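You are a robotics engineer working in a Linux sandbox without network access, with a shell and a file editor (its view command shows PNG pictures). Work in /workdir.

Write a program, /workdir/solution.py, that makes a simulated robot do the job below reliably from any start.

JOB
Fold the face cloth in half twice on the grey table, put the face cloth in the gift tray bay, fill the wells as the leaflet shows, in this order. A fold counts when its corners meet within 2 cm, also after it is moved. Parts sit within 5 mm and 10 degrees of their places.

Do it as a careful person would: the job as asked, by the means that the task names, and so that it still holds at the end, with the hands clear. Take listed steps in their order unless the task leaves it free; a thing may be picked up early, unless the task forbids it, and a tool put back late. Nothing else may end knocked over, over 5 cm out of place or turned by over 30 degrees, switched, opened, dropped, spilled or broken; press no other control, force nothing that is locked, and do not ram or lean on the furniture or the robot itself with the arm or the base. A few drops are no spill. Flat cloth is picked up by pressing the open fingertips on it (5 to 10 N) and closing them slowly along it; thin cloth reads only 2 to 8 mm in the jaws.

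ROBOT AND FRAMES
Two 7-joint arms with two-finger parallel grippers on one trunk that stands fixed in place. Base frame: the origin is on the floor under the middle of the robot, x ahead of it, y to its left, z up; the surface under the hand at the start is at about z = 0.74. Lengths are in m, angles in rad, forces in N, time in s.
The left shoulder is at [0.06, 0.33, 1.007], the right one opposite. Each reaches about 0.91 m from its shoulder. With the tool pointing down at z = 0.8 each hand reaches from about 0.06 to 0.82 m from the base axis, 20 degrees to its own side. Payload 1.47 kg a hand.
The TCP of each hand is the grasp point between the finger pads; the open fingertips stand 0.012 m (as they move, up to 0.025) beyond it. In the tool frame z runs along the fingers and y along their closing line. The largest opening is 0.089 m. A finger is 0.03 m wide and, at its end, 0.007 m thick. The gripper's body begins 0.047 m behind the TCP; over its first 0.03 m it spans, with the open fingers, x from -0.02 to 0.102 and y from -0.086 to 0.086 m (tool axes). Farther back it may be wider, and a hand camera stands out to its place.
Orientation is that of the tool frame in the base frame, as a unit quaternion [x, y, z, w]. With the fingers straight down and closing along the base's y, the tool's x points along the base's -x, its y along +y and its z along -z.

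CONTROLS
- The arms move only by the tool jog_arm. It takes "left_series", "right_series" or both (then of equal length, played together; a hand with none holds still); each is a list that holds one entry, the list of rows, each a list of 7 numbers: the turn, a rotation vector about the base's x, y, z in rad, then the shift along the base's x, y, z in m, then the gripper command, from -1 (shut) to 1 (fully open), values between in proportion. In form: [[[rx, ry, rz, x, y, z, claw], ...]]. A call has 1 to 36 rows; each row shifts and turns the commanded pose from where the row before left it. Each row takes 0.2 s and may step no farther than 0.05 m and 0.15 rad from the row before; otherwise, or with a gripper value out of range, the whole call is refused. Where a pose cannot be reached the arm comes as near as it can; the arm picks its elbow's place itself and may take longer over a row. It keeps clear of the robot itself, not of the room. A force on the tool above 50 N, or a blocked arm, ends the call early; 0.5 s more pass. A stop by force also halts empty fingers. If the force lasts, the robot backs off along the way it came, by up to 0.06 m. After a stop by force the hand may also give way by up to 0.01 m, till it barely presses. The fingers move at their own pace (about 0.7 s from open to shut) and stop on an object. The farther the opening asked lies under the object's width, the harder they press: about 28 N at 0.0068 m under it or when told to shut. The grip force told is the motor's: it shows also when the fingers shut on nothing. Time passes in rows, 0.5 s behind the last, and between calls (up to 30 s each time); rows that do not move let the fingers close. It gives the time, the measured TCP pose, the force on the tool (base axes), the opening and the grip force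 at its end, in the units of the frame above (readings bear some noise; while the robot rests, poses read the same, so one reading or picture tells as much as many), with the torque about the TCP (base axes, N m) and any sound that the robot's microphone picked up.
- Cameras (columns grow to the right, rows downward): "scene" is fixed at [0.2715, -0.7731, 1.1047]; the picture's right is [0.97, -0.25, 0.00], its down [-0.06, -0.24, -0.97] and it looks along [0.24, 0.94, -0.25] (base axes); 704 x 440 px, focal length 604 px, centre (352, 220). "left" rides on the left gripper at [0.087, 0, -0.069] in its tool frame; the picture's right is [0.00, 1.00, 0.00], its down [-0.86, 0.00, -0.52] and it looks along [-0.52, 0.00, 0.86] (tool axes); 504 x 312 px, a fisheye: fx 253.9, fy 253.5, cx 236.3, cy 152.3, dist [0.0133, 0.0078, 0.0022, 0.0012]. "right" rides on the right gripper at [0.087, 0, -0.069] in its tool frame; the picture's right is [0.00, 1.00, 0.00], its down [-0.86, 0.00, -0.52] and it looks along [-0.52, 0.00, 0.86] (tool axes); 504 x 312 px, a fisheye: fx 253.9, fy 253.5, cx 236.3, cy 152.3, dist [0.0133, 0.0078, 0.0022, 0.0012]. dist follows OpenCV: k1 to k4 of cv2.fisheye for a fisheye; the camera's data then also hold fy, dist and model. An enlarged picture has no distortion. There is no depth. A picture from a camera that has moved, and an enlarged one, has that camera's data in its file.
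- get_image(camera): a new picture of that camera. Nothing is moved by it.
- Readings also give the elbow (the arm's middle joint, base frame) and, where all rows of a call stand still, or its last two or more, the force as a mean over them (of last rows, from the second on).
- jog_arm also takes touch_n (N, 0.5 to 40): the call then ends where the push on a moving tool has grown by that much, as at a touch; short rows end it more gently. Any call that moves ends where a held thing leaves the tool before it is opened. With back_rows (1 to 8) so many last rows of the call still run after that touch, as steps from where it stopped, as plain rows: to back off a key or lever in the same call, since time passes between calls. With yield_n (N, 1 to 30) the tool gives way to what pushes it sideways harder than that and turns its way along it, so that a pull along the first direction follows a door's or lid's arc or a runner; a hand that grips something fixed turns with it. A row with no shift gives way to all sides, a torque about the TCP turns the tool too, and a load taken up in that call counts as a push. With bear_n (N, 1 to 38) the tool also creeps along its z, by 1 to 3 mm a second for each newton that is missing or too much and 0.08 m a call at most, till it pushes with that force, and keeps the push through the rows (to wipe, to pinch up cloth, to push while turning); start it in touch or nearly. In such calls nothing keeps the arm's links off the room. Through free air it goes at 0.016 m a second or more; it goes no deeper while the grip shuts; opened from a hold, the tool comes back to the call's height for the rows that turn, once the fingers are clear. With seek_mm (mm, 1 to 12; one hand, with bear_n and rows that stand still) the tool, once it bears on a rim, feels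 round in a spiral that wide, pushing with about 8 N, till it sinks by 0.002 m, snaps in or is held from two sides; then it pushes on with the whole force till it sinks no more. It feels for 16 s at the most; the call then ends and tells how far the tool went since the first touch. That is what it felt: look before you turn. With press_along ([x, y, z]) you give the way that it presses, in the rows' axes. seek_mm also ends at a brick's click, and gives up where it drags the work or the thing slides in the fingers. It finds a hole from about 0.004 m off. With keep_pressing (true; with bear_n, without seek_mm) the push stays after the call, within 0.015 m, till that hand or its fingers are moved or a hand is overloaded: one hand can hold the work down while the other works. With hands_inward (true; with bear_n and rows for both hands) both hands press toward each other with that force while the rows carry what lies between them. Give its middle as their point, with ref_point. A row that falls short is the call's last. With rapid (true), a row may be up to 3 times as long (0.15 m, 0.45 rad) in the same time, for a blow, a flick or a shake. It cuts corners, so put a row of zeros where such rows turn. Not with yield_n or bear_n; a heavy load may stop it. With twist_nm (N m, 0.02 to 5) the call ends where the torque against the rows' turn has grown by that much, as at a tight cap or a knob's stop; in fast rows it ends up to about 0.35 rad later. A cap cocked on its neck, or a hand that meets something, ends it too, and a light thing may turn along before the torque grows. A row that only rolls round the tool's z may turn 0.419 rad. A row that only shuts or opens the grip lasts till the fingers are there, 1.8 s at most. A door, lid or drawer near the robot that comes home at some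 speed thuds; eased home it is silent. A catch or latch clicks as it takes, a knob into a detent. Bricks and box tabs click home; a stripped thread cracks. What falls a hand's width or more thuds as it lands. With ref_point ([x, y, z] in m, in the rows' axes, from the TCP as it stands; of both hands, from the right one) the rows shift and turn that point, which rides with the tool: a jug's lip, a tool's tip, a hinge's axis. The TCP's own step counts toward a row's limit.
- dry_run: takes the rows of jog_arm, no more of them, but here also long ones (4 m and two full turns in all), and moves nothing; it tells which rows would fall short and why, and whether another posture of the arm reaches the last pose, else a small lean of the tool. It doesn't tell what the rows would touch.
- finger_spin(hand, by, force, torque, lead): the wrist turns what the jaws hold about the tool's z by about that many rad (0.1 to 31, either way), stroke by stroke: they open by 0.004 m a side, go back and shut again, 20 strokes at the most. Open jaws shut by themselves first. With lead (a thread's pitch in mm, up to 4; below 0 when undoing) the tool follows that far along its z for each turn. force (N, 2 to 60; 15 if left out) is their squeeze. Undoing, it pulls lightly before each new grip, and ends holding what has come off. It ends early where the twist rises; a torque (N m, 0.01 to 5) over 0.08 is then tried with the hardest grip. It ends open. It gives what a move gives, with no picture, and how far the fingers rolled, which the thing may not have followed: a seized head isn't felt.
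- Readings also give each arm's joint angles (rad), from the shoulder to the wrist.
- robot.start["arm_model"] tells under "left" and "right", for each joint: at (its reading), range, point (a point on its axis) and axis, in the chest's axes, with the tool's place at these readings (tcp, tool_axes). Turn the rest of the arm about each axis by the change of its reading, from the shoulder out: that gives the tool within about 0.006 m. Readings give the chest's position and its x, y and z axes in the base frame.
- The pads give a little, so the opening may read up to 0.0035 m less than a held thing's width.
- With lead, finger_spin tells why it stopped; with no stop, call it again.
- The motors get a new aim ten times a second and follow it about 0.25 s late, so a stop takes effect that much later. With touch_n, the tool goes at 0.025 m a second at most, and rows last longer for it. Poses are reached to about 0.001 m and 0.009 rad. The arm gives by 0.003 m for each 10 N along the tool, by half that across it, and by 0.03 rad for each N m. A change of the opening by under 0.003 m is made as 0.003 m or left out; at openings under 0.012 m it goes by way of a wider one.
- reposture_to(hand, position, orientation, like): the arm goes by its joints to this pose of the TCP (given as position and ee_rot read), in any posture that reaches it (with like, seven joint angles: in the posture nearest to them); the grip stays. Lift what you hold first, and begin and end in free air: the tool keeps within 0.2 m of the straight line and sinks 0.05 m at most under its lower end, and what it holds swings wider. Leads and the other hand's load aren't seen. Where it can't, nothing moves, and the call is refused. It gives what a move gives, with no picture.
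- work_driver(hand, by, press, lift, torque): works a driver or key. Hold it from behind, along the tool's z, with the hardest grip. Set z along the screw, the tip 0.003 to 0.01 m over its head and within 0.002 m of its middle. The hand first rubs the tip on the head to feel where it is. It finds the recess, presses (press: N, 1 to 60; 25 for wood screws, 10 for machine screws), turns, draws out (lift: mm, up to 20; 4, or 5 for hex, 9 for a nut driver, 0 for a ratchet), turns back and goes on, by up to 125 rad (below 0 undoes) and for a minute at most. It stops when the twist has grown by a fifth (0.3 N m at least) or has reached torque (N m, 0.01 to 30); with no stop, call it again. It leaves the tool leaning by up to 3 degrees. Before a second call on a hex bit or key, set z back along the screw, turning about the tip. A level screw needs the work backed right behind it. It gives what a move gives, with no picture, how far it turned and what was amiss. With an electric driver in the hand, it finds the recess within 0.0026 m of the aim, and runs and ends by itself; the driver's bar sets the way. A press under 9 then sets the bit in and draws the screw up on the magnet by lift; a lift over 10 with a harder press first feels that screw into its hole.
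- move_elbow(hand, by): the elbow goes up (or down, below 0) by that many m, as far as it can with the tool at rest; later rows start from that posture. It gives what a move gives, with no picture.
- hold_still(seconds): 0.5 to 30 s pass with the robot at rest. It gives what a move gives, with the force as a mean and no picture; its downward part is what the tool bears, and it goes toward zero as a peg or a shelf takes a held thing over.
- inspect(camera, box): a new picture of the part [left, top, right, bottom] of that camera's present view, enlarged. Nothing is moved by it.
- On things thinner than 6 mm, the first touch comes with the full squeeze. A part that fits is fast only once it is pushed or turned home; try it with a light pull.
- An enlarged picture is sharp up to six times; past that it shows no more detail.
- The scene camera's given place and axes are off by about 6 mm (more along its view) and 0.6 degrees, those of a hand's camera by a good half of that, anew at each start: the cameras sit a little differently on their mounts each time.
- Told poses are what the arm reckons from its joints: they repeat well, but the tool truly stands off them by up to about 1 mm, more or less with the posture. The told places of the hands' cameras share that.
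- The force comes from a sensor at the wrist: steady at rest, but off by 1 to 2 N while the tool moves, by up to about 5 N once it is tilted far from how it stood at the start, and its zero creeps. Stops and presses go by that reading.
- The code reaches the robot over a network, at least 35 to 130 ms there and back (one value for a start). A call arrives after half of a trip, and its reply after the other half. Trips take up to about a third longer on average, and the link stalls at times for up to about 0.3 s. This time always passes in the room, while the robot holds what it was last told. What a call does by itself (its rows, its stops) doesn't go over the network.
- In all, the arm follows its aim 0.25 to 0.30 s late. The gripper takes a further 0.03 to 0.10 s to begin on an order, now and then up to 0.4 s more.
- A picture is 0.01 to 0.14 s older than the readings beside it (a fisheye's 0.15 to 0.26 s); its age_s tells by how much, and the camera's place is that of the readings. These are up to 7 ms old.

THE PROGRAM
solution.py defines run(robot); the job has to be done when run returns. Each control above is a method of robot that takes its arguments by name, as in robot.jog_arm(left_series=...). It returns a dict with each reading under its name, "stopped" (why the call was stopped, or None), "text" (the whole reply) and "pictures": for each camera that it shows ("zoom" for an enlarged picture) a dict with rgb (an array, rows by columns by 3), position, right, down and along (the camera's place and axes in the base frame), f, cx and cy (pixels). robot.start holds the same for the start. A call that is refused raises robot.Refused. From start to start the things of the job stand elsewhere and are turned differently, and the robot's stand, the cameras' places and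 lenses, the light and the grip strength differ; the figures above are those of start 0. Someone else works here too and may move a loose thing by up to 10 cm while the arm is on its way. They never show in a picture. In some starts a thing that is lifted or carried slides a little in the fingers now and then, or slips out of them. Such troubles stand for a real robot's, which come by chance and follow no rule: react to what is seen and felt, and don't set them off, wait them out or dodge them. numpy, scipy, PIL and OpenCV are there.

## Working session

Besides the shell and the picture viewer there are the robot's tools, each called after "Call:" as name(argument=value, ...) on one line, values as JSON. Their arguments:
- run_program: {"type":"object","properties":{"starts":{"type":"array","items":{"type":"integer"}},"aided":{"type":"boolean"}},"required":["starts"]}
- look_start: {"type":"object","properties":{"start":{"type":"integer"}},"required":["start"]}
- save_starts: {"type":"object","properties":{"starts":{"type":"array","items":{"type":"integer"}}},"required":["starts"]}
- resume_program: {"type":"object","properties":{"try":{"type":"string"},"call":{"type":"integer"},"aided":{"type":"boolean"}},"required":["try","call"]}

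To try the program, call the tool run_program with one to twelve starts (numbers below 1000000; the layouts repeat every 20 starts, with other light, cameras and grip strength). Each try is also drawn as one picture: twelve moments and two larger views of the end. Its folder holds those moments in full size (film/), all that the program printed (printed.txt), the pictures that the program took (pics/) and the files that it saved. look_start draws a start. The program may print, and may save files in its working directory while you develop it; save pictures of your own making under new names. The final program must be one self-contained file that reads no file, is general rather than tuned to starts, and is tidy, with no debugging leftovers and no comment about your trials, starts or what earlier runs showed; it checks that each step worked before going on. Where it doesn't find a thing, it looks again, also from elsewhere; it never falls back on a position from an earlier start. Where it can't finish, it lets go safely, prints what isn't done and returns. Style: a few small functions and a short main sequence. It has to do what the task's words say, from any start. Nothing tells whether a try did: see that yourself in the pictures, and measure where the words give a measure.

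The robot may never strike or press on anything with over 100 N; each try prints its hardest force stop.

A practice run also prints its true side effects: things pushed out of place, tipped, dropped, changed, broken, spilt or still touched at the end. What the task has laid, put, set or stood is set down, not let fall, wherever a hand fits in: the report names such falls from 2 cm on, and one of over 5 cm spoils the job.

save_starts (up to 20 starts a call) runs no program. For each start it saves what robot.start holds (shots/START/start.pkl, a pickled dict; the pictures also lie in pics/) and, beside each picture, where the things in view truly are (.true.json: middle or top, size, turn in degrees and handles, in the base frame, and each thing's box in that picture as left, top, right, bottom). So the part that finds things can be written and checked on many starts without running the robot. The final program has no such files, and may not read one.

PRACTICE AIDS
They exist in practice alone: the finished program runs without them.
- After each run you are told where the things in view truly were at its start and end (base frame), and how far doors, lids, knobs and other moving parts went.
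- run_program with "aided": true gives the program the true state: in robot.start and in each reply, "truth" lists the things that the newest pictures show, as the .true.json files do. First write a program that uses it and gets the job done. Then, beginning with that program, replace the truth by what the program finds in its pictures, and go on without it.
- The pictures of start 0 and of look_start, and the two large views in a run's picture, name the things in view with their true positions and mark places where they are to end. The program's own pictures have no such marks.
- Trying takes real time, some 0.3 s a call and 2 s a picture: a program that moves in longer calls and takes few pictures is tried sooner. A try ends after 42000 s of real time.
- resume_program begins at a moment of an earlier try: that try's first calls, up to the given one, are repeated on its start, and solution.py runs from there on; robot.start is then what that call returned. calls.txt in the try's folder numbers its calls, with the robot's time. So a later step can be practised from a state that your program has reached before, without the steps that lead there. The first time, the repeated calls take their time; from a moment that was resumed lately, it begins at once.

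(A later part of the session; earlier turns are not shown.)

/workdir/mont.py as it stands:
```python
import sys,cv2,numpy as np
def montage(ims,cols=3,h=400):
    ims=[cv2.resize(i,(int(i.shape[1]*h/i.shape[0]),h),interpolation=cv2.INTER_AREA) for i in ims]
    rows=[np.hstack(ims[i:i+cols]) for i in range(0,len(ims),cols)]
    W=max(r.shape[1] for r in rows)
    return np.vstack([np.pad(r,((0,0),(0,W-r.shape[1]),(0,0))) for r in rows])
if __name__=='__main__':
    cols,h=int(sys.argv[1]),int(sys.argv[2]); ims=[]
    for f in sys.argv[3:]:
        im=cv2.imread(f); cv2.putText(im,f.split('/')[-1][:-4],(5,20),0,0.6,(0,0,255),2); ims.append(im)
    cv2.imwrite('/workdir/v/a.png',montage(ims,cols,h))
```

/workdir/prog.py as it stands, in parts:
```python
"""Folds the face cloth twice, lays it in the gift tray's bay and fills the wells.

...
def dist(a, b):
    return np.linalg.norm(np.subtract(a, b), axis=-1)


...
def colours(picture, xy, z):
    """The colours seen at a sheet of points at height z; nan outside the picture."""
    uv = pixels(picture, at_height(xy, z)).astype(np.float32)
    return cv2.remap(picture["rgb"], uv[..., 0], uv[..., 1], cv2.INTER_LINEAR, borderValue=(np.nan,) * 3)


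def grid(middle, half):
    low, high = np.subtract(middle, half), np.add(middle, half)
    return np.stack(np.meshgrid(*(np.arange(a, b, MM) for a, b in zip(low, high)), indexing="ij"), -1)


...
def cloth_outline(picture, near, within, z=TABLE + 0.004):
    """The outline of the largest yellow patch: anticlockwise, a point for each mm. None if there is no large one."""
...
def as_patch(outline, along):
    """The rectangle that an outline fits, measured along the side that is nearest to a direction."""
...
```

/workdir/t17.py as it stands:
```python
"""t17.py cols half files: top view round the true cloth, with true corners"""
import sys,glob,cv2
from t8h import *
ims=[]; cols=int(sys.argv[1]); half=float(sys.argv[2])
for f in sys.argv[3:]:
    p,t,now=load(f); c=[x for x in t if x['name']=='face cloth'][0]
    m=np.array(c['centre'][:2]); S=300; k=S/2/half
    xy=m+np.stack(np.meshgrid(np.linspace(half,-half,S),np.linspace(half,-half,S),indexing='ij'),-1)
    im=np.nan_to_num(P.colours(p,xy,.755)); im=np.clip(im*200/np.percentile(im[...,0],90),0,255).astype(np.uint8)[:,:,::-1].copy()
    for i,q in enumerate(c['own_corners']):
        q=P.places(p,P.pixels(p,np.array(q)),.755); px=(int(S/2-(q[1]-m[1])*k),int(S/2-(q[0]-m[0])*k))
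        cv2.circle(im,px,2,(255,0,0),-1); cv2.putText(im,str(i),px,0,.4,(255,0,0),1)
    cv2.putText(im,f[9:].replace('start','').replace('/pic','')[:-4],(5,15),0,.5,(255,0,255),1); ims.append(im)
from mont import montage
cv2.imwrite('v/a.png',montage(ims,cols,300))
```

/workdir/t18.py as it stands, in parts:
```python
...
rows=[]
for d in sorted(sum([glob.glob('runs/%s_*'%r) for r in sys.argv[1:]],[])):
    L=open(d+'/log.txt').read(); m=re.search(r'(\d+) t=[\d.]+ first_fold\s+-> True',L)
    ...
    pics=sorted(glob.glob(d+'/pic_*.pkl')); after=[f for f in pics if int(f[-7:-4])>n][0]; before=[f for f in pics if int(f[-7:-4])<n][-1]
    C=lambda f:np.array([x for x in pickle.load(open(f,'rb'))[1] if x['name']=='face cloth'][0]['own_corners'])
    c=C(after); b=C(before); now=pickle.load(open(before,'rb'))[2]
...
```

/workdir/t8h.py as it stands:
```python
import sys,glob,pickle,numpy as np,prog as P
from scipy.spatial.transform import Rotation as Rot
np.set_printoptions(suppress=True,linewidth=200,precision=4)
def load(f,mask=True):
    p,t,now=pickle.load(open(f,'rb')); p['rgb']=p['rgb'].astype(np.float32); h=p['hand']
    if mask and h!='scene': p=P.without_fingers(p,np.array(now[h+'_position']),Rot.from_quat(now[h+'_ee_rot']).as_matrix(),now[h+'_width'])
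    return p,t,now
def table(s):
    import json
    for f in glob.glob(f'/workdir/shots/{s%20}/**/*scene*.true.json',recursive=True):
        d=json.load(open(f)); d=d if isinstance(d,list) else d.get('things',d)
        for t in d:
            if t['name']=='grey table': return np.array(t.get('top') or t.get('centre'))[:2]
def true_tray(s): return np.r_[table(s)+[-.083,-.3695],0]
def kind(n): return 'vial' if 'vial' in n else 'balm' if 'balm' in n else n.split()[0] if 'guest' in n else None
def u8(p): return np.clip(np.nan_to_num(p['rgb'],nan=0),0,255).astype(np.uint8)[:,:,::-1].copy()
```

View /workdir/v/a.png

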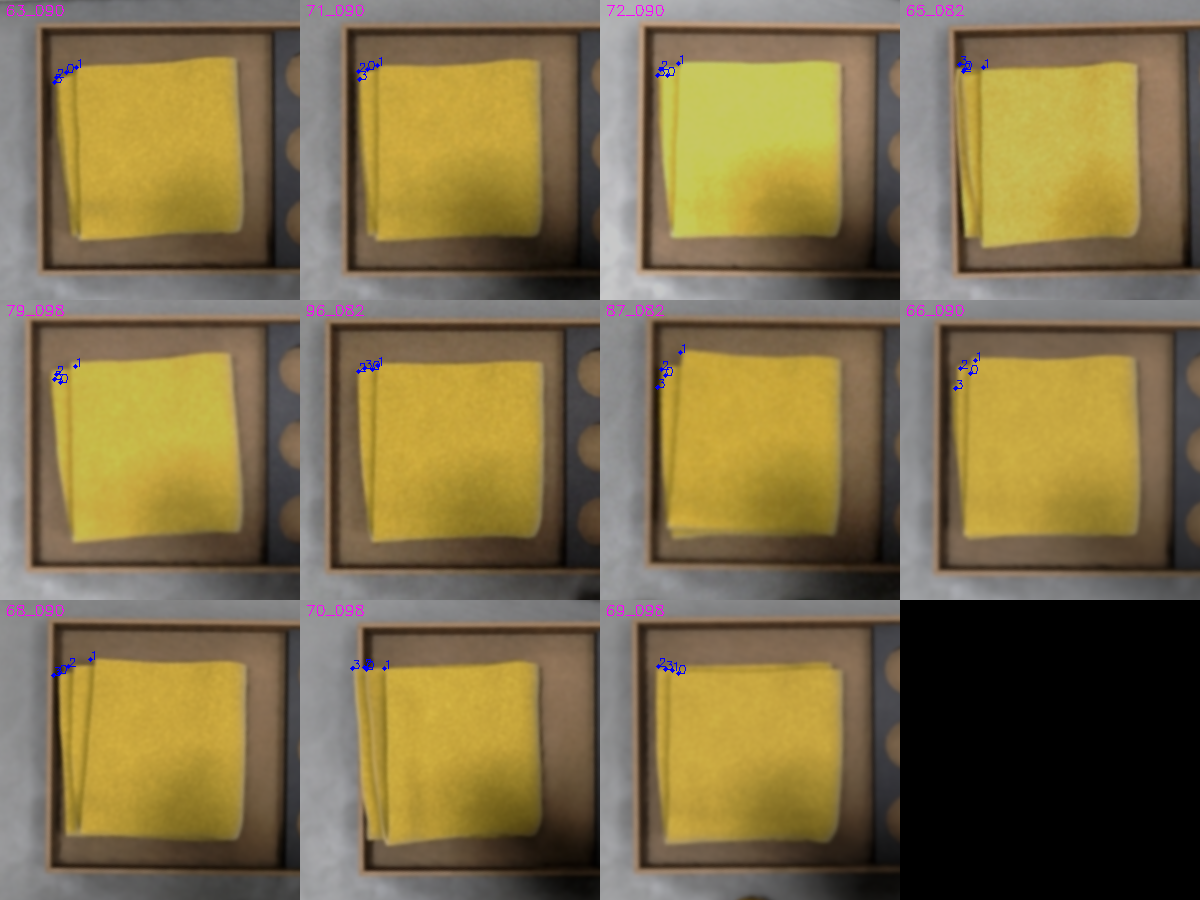

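```bash
cd /workdir && cat runs/021_start61/log.txt | cut -c1-250; awk '$1>=1 && $1<=26 && /jog/' runs/021_start61/texts.txt | sed 's/left_ft.*right_position/right_position/; s/| right_ft_force.*right_gripper_force: [0-9.]*//' | cut -c1-260; python3 t18.py 019 021
```

```text
variant C
   !! 16 right hand out of reach, approached as far as the arm can: row 1 (row 1: joint 4 at its end (1 is at the shoulder); short by 0.058 m and 0.175 rad)
   !! 19 left hand out of reach, approached as far as the arm can: row 6 (row 6: the arm would meet the other arm; short by 0.008 m and 0.052 rad)
   !! 22 right hand out of reach, approached as far as the arm can: row 1 (row 1: joint 4 at its end (1 is at the shoulder); short by 0.075 m and 0.209 rad)
   !! 33 right hand out of reach, approached as far as the arm can: row 1 (row 1: joint 4 at its end (1 is at the shoulder); short by 0.04 m and 0.244 rad)
   !! 34 right hand out of reach, approached as far as the arm can: row 1 (row 1: joint 4 at its end (1 is at the shoulder); short by 0.02 m and 0.122 rad)
1 jog_arm real 8.2 {'left_series': 13, 'right_series': 13, 'rapid': True} time: 3.3 | left_position: [0.3595, 0.4603, 1.0504] | right_position: [0.4566, -0.2906, 1.0512] 
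2 jog_arm real 10.1 {'right_series': 13, 'rapid': True} time: 6.5 | left_position: [0.3594, 0.4604, 1.0505] | right_position: [0.5069, -0.0998, 1.0727] 
4 jog_arm real 5.4 {'right_series': 3, 'rapid': True} time: 8.8 | left_position: [0.3596, 0.4601, 1.0506] | right_position: [0.4589, 0.039, 1.0476] 
6 jog_arm real 7.3 {'right_series': 11, 'rapid': True} time: 12.6 | left_position: [0.3595, 0.4601, 1.0505] | right_position: [0.4835, -0.0676, 1.0401] 
8 jog_arm real 4.2 {'right_series': 7, 'rapid': True} time: 14.7 | left_position: [0.3596, 0.46, 1.0505] | right_position: [0.5402, -0.2269, 1.0477] 
10 jog_arm real 3.5 {'right_series': 5, 'rapid': True} time: 16.6 | left_position: [0.3596, 0.4602, 1.0506] | right_position: [0.7161, -0.2312, 0.8647] 
12 jog_arm real 4.8 {'right_series': 7, 'rapid': True} time: 18.9 | left_position: [0.3595, 0.4602, 1.0505] | right_position: [0.6634, -0.1799, 0.8648] 
14 jog_arm real 6.8 {'right_series': 7, 'rapid': True} time: 22.6 | left_position: [0.3595, 0.4604, 1.0505] | right_position: [0.7141, -0.1272, 0.864] 
16 jog_arm real 2.9 {'right_series': 7, 'rapid': True} time: 24.2 | left_position: [0.3596, 0.4602, 1.0505] | right_position: [0.7057, -0.1416, 0.877]  | right hand out of reach, approached as far as the arm can: row 1 (row 1: joint 4 at its end (1 is at the s
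17 jog_arm real 5.2 {'left_series': 7, 'rapid': True} time: 26.2 | left_position: [0.6364, 0.081, 1.0542] | right_position: [0.7057, -0.142, 0.8768] 
19 jog_arm real 6.0 {'left_series': 7, 'rapid': True} time: 28.3 | left_position: [0.5025, -0.0293, 1.0558] | right_position: [0.7052, -0.1415, 0.8768] 
21 jog_arm real 6.5 {'left_series': 9, 'rapid': True} time: 30.8 | left_position: [0.3603, 0.4597, 1.0503] | right_position: [0.7053, -0.1412, 0.8766] 
22 jog_arm real 6.3 {'right_series': 7, 'rapid': True} time: 33.7 | left_position: [0.3601, 0.4606, 1.0507] | right_position: [0.7051, -0.1429, 0.8781]  | right hand out of reach, approached as far as the arm can: row 1 (row 1: joint 4 at its end (1 is at the 
23 jog_arm real 3.9 {'left_series': 5, 'rapid': True} time: 35.4 | left_position: [0.5538, 0.2417, 1.058] | right_position: [0.7051, -0.1438, 0.8783] 
25 jog_arm real 5.2 {'left_series': 7, 'rapid': True} time: 37.5 | left_position: [0.6406, 0.2822, 0.8834] | right_position: [0.7048, -0.143, 0.8781] 
26 jog_arm real 8.8 {'left_series': 4} time: 39.0 | left_position: [0.6405, 0.2806, 0.803] | right_position: [0.7048, -0.143, 0.8782] 
019 41  r lean 29 tcp-B  -46   23  hang -13 -15  -6  T-B   4  12 z 7 w4.0 | l lean 14 tcp-B  -24  -12  hang   0   2   5  T-B  -3   3 z15 w6.0 a93
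019 43  r lean 29 tcp-B  -49   19  hang -14 -15  -4  T-B  -3   9 z10 w3.6 | l lean 15 tcp-B  -26  -11  hang   0   2   6  T-B  -7   2 z15 w6.0 a92
019 45  r lean 30 tcp-B  -45   25  hang -16 -18  -4  T-B  -1   8 z11 w4.0 | l lean 14 tcp-B  -24  -13  hang  -1   3  -1  T-B -12  -1 z 9 w5.9 a93
019 46  r lean 30 tcp-B  -46   23  hang -14 -16  -6  T-B  -2  10 z 9 w3.5 | l lean 15 tcp-B  -25  -10  hang  -1   2  -1  T-B  -9   1 z11 w5.1 a93
019 48  r lean 29 tcp-B  -44   23  hang -14 -15  -5  T-B   8  14 z 4 w4.0 | l lean 15 tcp-B  -20   -8  hang   0   1   5  T-B  -2   5 z14 w5.3 a92
019 49  r lean 30 tcp-B  -43   24  hang -13 -14  -6  T-B  14  14 z 3 w4.0 | l lean 14 tcp-B  -22  -11  hang  -1   3   4  T-B   0   4 z15 w7.1 a94
019 50  r lean 29 tcp-B  -46   19  hang -13 -14  -5  T-B  -7   8 z10 w4.0 | l lean 14 tcp-B  -27  -13  hang   2  10 -12  T-B -16   2 z 8 w4.0 a91
019 51  r lean 29 tcp-B  -47   21  hang -13 -13  -6  T-B   6  13 z 6 w4.0 | l lean 15 tcp-B  -22  -11  hang   2   2  -1  T-B  -5   2 z 8 w5.9 a92
019 52  r lean 29 tcp-B  -44   22  hang -13 -14  -5  T-B   7  13 z 6 w4.0 | l lean 15 tcp-B  -23  -10  hang  -1   3  -2  T-B  -2   6 z 8 w4.8 a93
019 56  r lean 29 tcp-B  -47   23  hang -17 -17  -3  T-B   4   7 z 8 w4.0 | l lean 14 tcp-B  -23  -14  hang   6   7  -7  T-B  -3   0 z11 w4.4 a91
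019 59  r lean 29 tcp-B  -47   21  hang -15 -16  -6  T-B   4   8 z 8 w4.0 | l lean 14 tcp-B  -23  -13  hang   0   1   4  T-B  -5  -2 z14 w5.2 a89
019 67  r lean 30 tcp-B  -48   23  hang -14 -16  -7  T-B   4   7 z 8 w4.0 | l lean 14 tcp-B  -25  -15  hang   6   7  -7  T-B  -3   0 z 9 w4.3 a91
021 63  r lean 30 tcp-B  -47   16  hang -15 -16  -5  T-B  -6   6 z 9 w4.0 | l lean 14 tcp-B  -23  -13  hang   4   9  -8  T-B -12   1 z 9 w6.1 a88
021 65  r lean 29 tcp-B  -46   27  hang -15 -19  -3  T-B   0   8 z10 w4.0 | l lean 15 tcp-B  -24  -15  hang  -1   3   0  T-B  -6   3 z13 w6.5 a92
021 66  r lean 30 tcp-B  -48   19  hang -12 -12  -2  T-B -11   7 z11 w4.0 | l lean 14 tcp-B  -23  -10  hang   3  11 -12  T-B -16   4 z 8 w4.0 a90
021 68  r lean 29 tcp-B  -46   24  hang -16 -19  -5  T-B  -3   8 z10 w4.0 | l lean 14 tcp-B  -22  -15  hang  -2   4   1  T-B  -6   2 z15 w5.2 a91
021 69  r lean 29 tcp-B  -45   22  hang -14 -15  -5  T-B  11  13 z 3 w4.0 | l lean 14 tcp-B  -22  -10  hang  -1   4   5  T-B  -1   5 z15 w6.3 a92
021 70  r lean 30 tcp-B  -46   26  hang -16 -18  -5  T-B   1   7 z 9 w4.2 | l lean 14 tcp-B  -26  -14  hang  -2   3  -1  T-B  -4   5 z 8 w4.9 a91
021 71  r lean 29 tcp-B  -47   19  hang -15 -18  -6  T-B   2   8 z 8 w4.1 | l lean 14 tcp-B  -21  -15  hang   1  12 -13  T-B -13   0 z 9 w4.3 a88
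021 72  r lean 29 tcp-B  -45   20  hang -14 -15  -6  T-B   0  10 z10 w3.9 | l lean 14 tcp-B  -22  -10  hang  -2   3   6  T-B  -5   4 z15 w5.7 a93
021 79  r lean 29 tcp-B  -44   25  hang -16 -19  -7  T-B  -2   7 z10 w3.9 | l lean 14 tcp-B  -20  -15  hang  -2   5   2  T-B  -5   1 z15 w6.0 a92
021 87  r lean 29 tcp-B  -47   20  hang -12 -13  -5  T-B  -7   6 z10 w4.0 | l lean 14 tcp-B  -24  -11  hang   0   0   0  T-B -12   0 z13 w5.1 a91
021 96  r lean 29 tcp-B  -48   21  hang -16 -16  -6  T-B   4   8 z 8 w4.1 | l lean 14 tcp-B  -20  -12  hang   6  10  -7  T-B  -4   1 z10 w4.4 a88
```

```bash
cd /workdir && python3 t17.py 4 0.12 runs/021_start87/pic_061.pkl runs/021_start87/pic_068.pkl runs/021_start66/pic_069.pkl runs/021_start96/pic_061.pkl; cp v/a.png v/b.png; python3 mont.py 3 250 $(ls runs/021_start96/pics/*left.png | tail -1) $(ls runs/021_start70/pics/*left.png | tail -1) runs/021_start71/sc_0{80,85,87,91}.jpg; python3 - <<'E'
import cv2,numpy as np
a=cv2.imread('/workdir/v/a.png'); b=cv2.imread('/workdir/v/b.png'); W=max(a.shape[1],b.shape[1])
cv2.imwrite('/workdir/v/a.png',np.vstack([np.pad(x,((0,0),(0,W-x.shape[1]),(0,0))) for x in (b,a)]))
E
```

```text
(no output)
```

View /workdir/v/a.png

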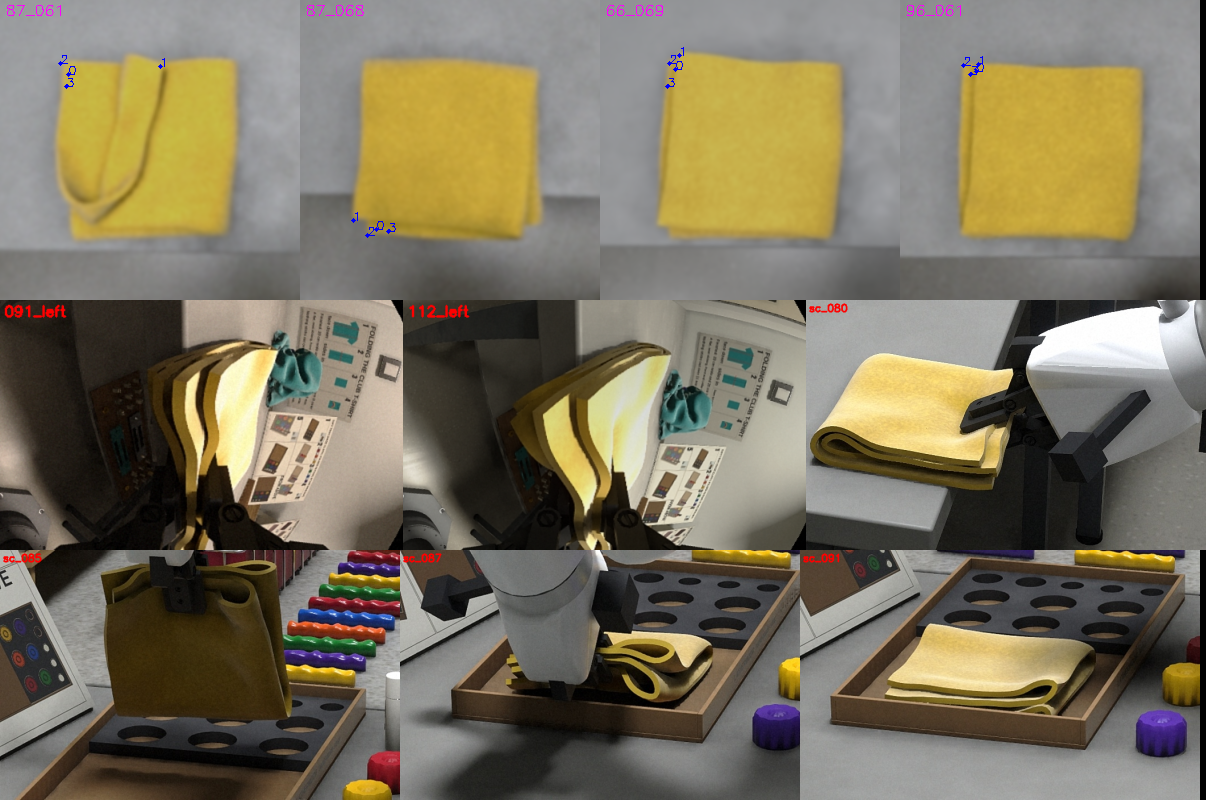

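```bash
cd /workdir && cat t8h.py | head -20; cat > t19.py <<'E'
import glob,re,sys,cv2
from t8h import *
rows=[]
for d in sorted(sum([glob.glob('runs/%s_*'%r) for r in sys.argv[1:]],[])):
    L=open(d+'/log.txt').read()
    for n in re.findall(r'(\d+) t=[\d.]+ as_patch',L):
        f=d+'/pic_%03d.pkl'%int(n)
        try: p,t,now=load(f)
        except Exception: continue
        c=[x for x in t if x['name']=='face cloth'][0]; C=np.array(c['own_corners'])[:,:2]
        m=np.array(c['centre'][:2]); o=P.cloth_outline(p,m,.27,.755); pa=P.as_patch(o,90)
        sp=max(P.dist(C[0],C[3]),P.dist(C[1],C[2])) if max(pa.length,pa.width)>.22 else P.dist(C[:,None],C[None]).max()
        xy=P.grid(pa.middle,.18); g=np.nan_to_num(P.colours(p,xy,.755))[...,:2].mean(2)
        cl=cv2.morphologyEx(g,cv2.MORPH_CLOSE,np.ones((9,9))); r=(cl-g)/(cl+10)
        mask=cv2.fillPoly(np.zeros(g.shape,np.uint8),[np.rint((o-xy[0,0])/.001).astype(np.int32)[:,::-1]],1); dep=cv2.distanceTransform(mask,cv2.DIST_L2,3)
        out=[]
        for thr in(.04,.06,.09):
            v=np.sort(dep[r>thr])[::-1]; out.append(v[25] if len(v)>25 else 0)
        rows.append((sp*1000,d[5:].replace('_start','_')+'_'+n,pa.length*1000,pa.width*1000,pa.fill,*out))
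for kind in(0,1):
    R=sorted(r for r in rows if (max(r[2:4])>220)==kind); print('strip' if kind else 'square')
    good=np.array([r[2:] for r in R if r[0]<17]); print(len(good),'good: min',good.min(0).round(2),'p90',np.percentile(good,90,axis=0).round(2),'max',good.max(0).round(2))
    for r in R:
        if r[0]>=19 or r[6]>20: print('%3d %s %3d %3d %.2f | %d %d %d'%r,end='  ;  ')
    print()
E
python3 t19.py 018 019 021
```

```text
import sys,glob,pickle,numpy as np,prog as P
from scipy.spatial.transform import Rotation as Rot
np.set_printoptions(suppress=True,linewidth=200,precision=4)
def load(f,mask=True):
    p,t,now=pickle.load(open(f,'rb')); p['rgb']=p['rgb'].astype(np.float32); h=p['hand']
    if mask and h!='scene': p=P.without_fingers(p,np.array(now[h+'_position']),Rot.from_quat(now[h+'_ee_rot']).as_matrix(),now[h+'_width'])
    return p,t,now
def table(s):
    import json
    for f in glob.glob(f'/workdir/shots/{s%20}/**/*scene*.true.json',recursive=True):
        d=json.load(open(f)); d=d if isinstance(d,list) else d.get('things',d)
        for t in d:
            if t['name']=='grey table': return np.array(t.get('top') or t.get('centre'))[:2]
def true_tray(s): return np.r_[table(s)+[-.083,-.3695],0]
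def kind(n): return 'vial' if 'vial' in n else 'balm' if 'balm' in n else n.split()[0] if 'guest' in n else None
def u8(p): return np.clip(np.nan_to_num(p['rgb'],nan=0),0,255).astype(np.uint8)[:,:,::-1].copy()
square
41 good: min [136.34 134.25   0.7    0.     0.     0.  ] p90 [153.59 143.98   0.96  29.6   21.49  18.15] max [156.22 145.14   0.97  52.53  46.25  37.24]
  9 019_48_88 155 143 0.71 | 45 28 22  ;   12 019_56_82 153 138 0.72 | 52 46 37  ;   12 019_49_96 155 144 0.77 | 28 24 15  ;   13 019_59_98 154 141 0.72 | 50 20 18  ;   13 019_67_80 145 143 0.74 | 31 26 22  ;   15 019_52_88 156 135 0.71 | 27 21 19  ;   19 018_36_64 143 140 0.95 | 16 15 15  ;   19 019_43_88 150 138 0.73 | 28 24 24  ;   19 018_31_80 145 139 0.95 | 20 19 19  ;   19 021_65_82 145 143 0.94 | 20 20 20  ;   19 021_79_98 147 145 0.94 | 16 16 13  ;   19 018_47_64 142 138 0.95 | 16 15 15  ;   20 018_30_88 143 139 0.93 | 20 19 19  ;   20 018_47_72 143 138 0.95 | 17 17 16  ;   20 021_72_90 146 143 0.95 | 16 14 0  ;   20 018_26_72 146 139 0.96 | 33 17 16  ;   20 019_46_69 141 141 0.95 | 9 7 0  ;   21 021_63_90 147 141 0.95 | 18 17 17  ;   21 019_46_88 148 140 0.81 | 26 25 25  ;   21 018_30_80 142 139 0.94 | 18 18 17  ;   21 018_32_98 148 145 0.90 | 12 12 11  ;   21 018_26_98 148 145 0.89 | 20 16 15  ;   23 018_23_98 151 145 0.90 | 13 12 12  ;   23 021_66_76 144 142 0.94 | 7 0 0  ;   23 018_39_80 144 141 0.95 | 20 20 19  ;   23 021_70_98 146 142 0.95 | 22 21 21  ;   24 018_39_106 150 148 0.87 | 24 23 22  ;   24 018_39_88 145 142 0.94 | 21 21 19  ;   25 018_30_106 146 141 0.90 | 28 27 26  ;   26 021_66_69 144 145 0.93 | 0 0 0  ;   26 021_66_90 150 146 0.95 | 14 14 13  ;   27 021_87_68 145 143 0.91 | 11 10 0  ;   30 018_29_106 151 144 0.89 | 15 15 14  ;   31 021_68_90 150 145 0.94 | 26 26 26  ;   32 021_87_82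 148 149 0.92 | 17 17 16  ;   34 018_21_90 145 136 0.92 | 35 16 15  ;   45 018_47_90 145 143 0.90 | 20 19 18  ;   46 019_41_80 145 147 0.83 | 15 15 14  ;   46 018_28_98 151 146 0.85 | 16 15 14  ;   53 018_31_98 149 144 0.90 | 24 23 23  ;   60 018_25_90 146 143 0.91 | 9 9 0  ;   65 018_36_90 146 147 0.86 | 16 16 15  ;   82 021_87_61 143 143 0.91 | 66 66 66  ;  179 019_50_77 195 164 0.67 | 54 49 37  ;  
strip
30 good: min [269.09 132.31   0.93   0.     0.     0.  ] p90 [279.82 138.55   0.97   8.69   8.6    0.  ] max [283.86 139.78   0.97  10.51   9.55   7.64]
 19 019_49_69 284 138 0.96 | 9 8 0  ;   20 018_28_61 283 137 0.96 | 10 9 0  ;  147 019_50_96 241 130 0.68 | 60 60 60  ;  
```

```bash
cd /workdir && ls -d runs/014_* runs/015_* | tr '\n' ' '; for d in runs/014_* runs/015_* runs/01[6-9]* runs/021*; do grep -a -i -H "left the\|slip\|slid\|no longer\|fell\|thud" $d/texts.txt | sed 's/left_position.*right_position/ right_position/' | cut -c1-520; done; for s in 6 9; do tail -14 runs/014_start$s/log.txt | cut -c1-130; done
```

```text
runs/014_start0 runs/014_start1 runs/014_start12 runs/014_start6 runs/014_start7 runs/014_start9 runs/015_start0 runs/015_start1 runs/015_start11 runs/015_start12 runs/015_start14 runs/015_start19 runs/015_start3 runs/015_start4 runs/015_start5 runs/015_start6 runs/015_start8 runs/015_start9 runs/014_start12/texts.txt:33 jog_arm real 5.9 {'right_series': 4} time: 49.4 |  right_position: [0.2303, -0.1824, 0.8602] | right_ft_force: [0.1, 0.1, -0.1] | right_width: 0.0455 | right_gripper_force: 0.1 | heard: thud, thud
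runs/014_start12/texts.txt:114 jog_arm real 5.0 {'right_series': 4} time: 157.5 |  right_position: [0.2301, -0.1849, 0.8602] | right_ft_force: [-0.6, 0.1, 0.0] | right_width: 0.0455 | right_gripper_force: 0.0 | heard: thud, thud
runs/014_start12/texts.txt:229 jog_arm real 5.0 {'right_series': 4} time: 332.2 |  right_position: [0.2296, 0.0646, 0.8603] | right_ft_force: [-0.5, -0.2, -0.5] | right_width: 0.0248 | right_gripper_force: 0.0 | heard: thud
runs/014_start6/texts.txt:245 jog_arm real 6.8 {'right_series': 9} time: 334.1 |  right_position: [0.6482, -0.1146, 0.8368] | right_ft_force: [0.6, -0.4, 0.5] | right_width: 0.0 | right_gripper_force: 21.4 | stopped in row 5 (right hand): the held thing left the tool; the commanded pose is now the measured one
runs/014_start6/texts.txt:320 jog_arm real 8.2 {'right_series': 14} time: 438.8 |  right_position: [0.5757, -0.128, 0.9066] | right_ft_force: [0.5, -0.4, -0.2] | right_width: 0.0 | right_gripper_force: 22.2 | stopped in row 12 (right hand): the held thing left the tool; the commanded pose is now the measured one
runs/014_start9/texts.txt:221 jog_arm real 8.5 {'right_series': 8} time: 312.4 |  right_position: [0.6027, -0.1365, 0.8715] | right_ft_force: [-0.5, 0.0, -0.5] | right_mean force: [0.37, 0.39, 0.12] | right_width: 0.0078 | right_gripper_force: 2.8 | stopped in row 8 (right hand): the held thing left the tool; the commanded pose is now the measured one
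339 t=462.4 search_tray (((orange,(0.0380,0.0250,0.0178,0.0105),(0.0000,0.0275)),(blue,(0.0380,0.0250,0.0178,0.0105),(0.0000,-0.02
347 t=472.0 search_tray (((orange,(0.0380,0.0250,0.0178,0.0105),(0.0000,0.0275)),(blue,(0.0380,0.0250,0.0178,0.0105),(0.0000,-0.02
yellow guest soap [0.471, 0.167, 0.752] 0
orange guest soap [0.724, -0.031, 0.756] 0
red guest soap [0.568, 0.125, 0.752] 0
purple guest soap [0.785, -0.087, 0.756] 0
blue guest soap [0.725, -0.086, 0.756] 0
green guest soap [0.549, 0.024, 0.752] 0
bath oil vial [0.758, -0.135, 0.778] 0
bath oil vial [0.797, -0.137, 0.778] 0
lip balm stick [0.45, -0.213, 0.749] 90
lip balm stick [0.684, -0.136, 0.776] 0
lip balm stick [0.721, -0.135, 0.776] 0
gift tray [0.725, 0.013, 0.752] 0
365 t=514.4 set_down (balm,[-0.0001  0.      0.0633],[ 0.3638 -0.1805]) -> None
367 t=516.1 search_tray (((orange,(0.0380,0.0250,0.0178,0.0105),(0.0000,0.0275)),(yellow,(0.0380,0.0250,0.0178,0.0105),(0.0600,0.0
yellow guest soap [0.685, -0.08, 0.756] 0
orange guest soap [0.626, -0.081, 0.756] 0
red guest soap [0.362, 0.115, 0.752] 0
purple guest soap [0.574, -0.137, 0.762] 23
blue guest soap [0.626, -0.136, 0.756] 0
green guest soap [0.385, -0.007, 0.752] 0
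bath oil vial [0.701, -0.186, 0.778] 0
bath oil vial [0.661, -0.185, 0.778] 0
lip balm stick [0.587, -0.185, 0.776] 0
lip balm stick [0.622, -0.184, 0.776] 0
lip balm stick [0.362, -0.181, 0.772] 0
gift tray [0.626, -0.037, 0.752] 0
```

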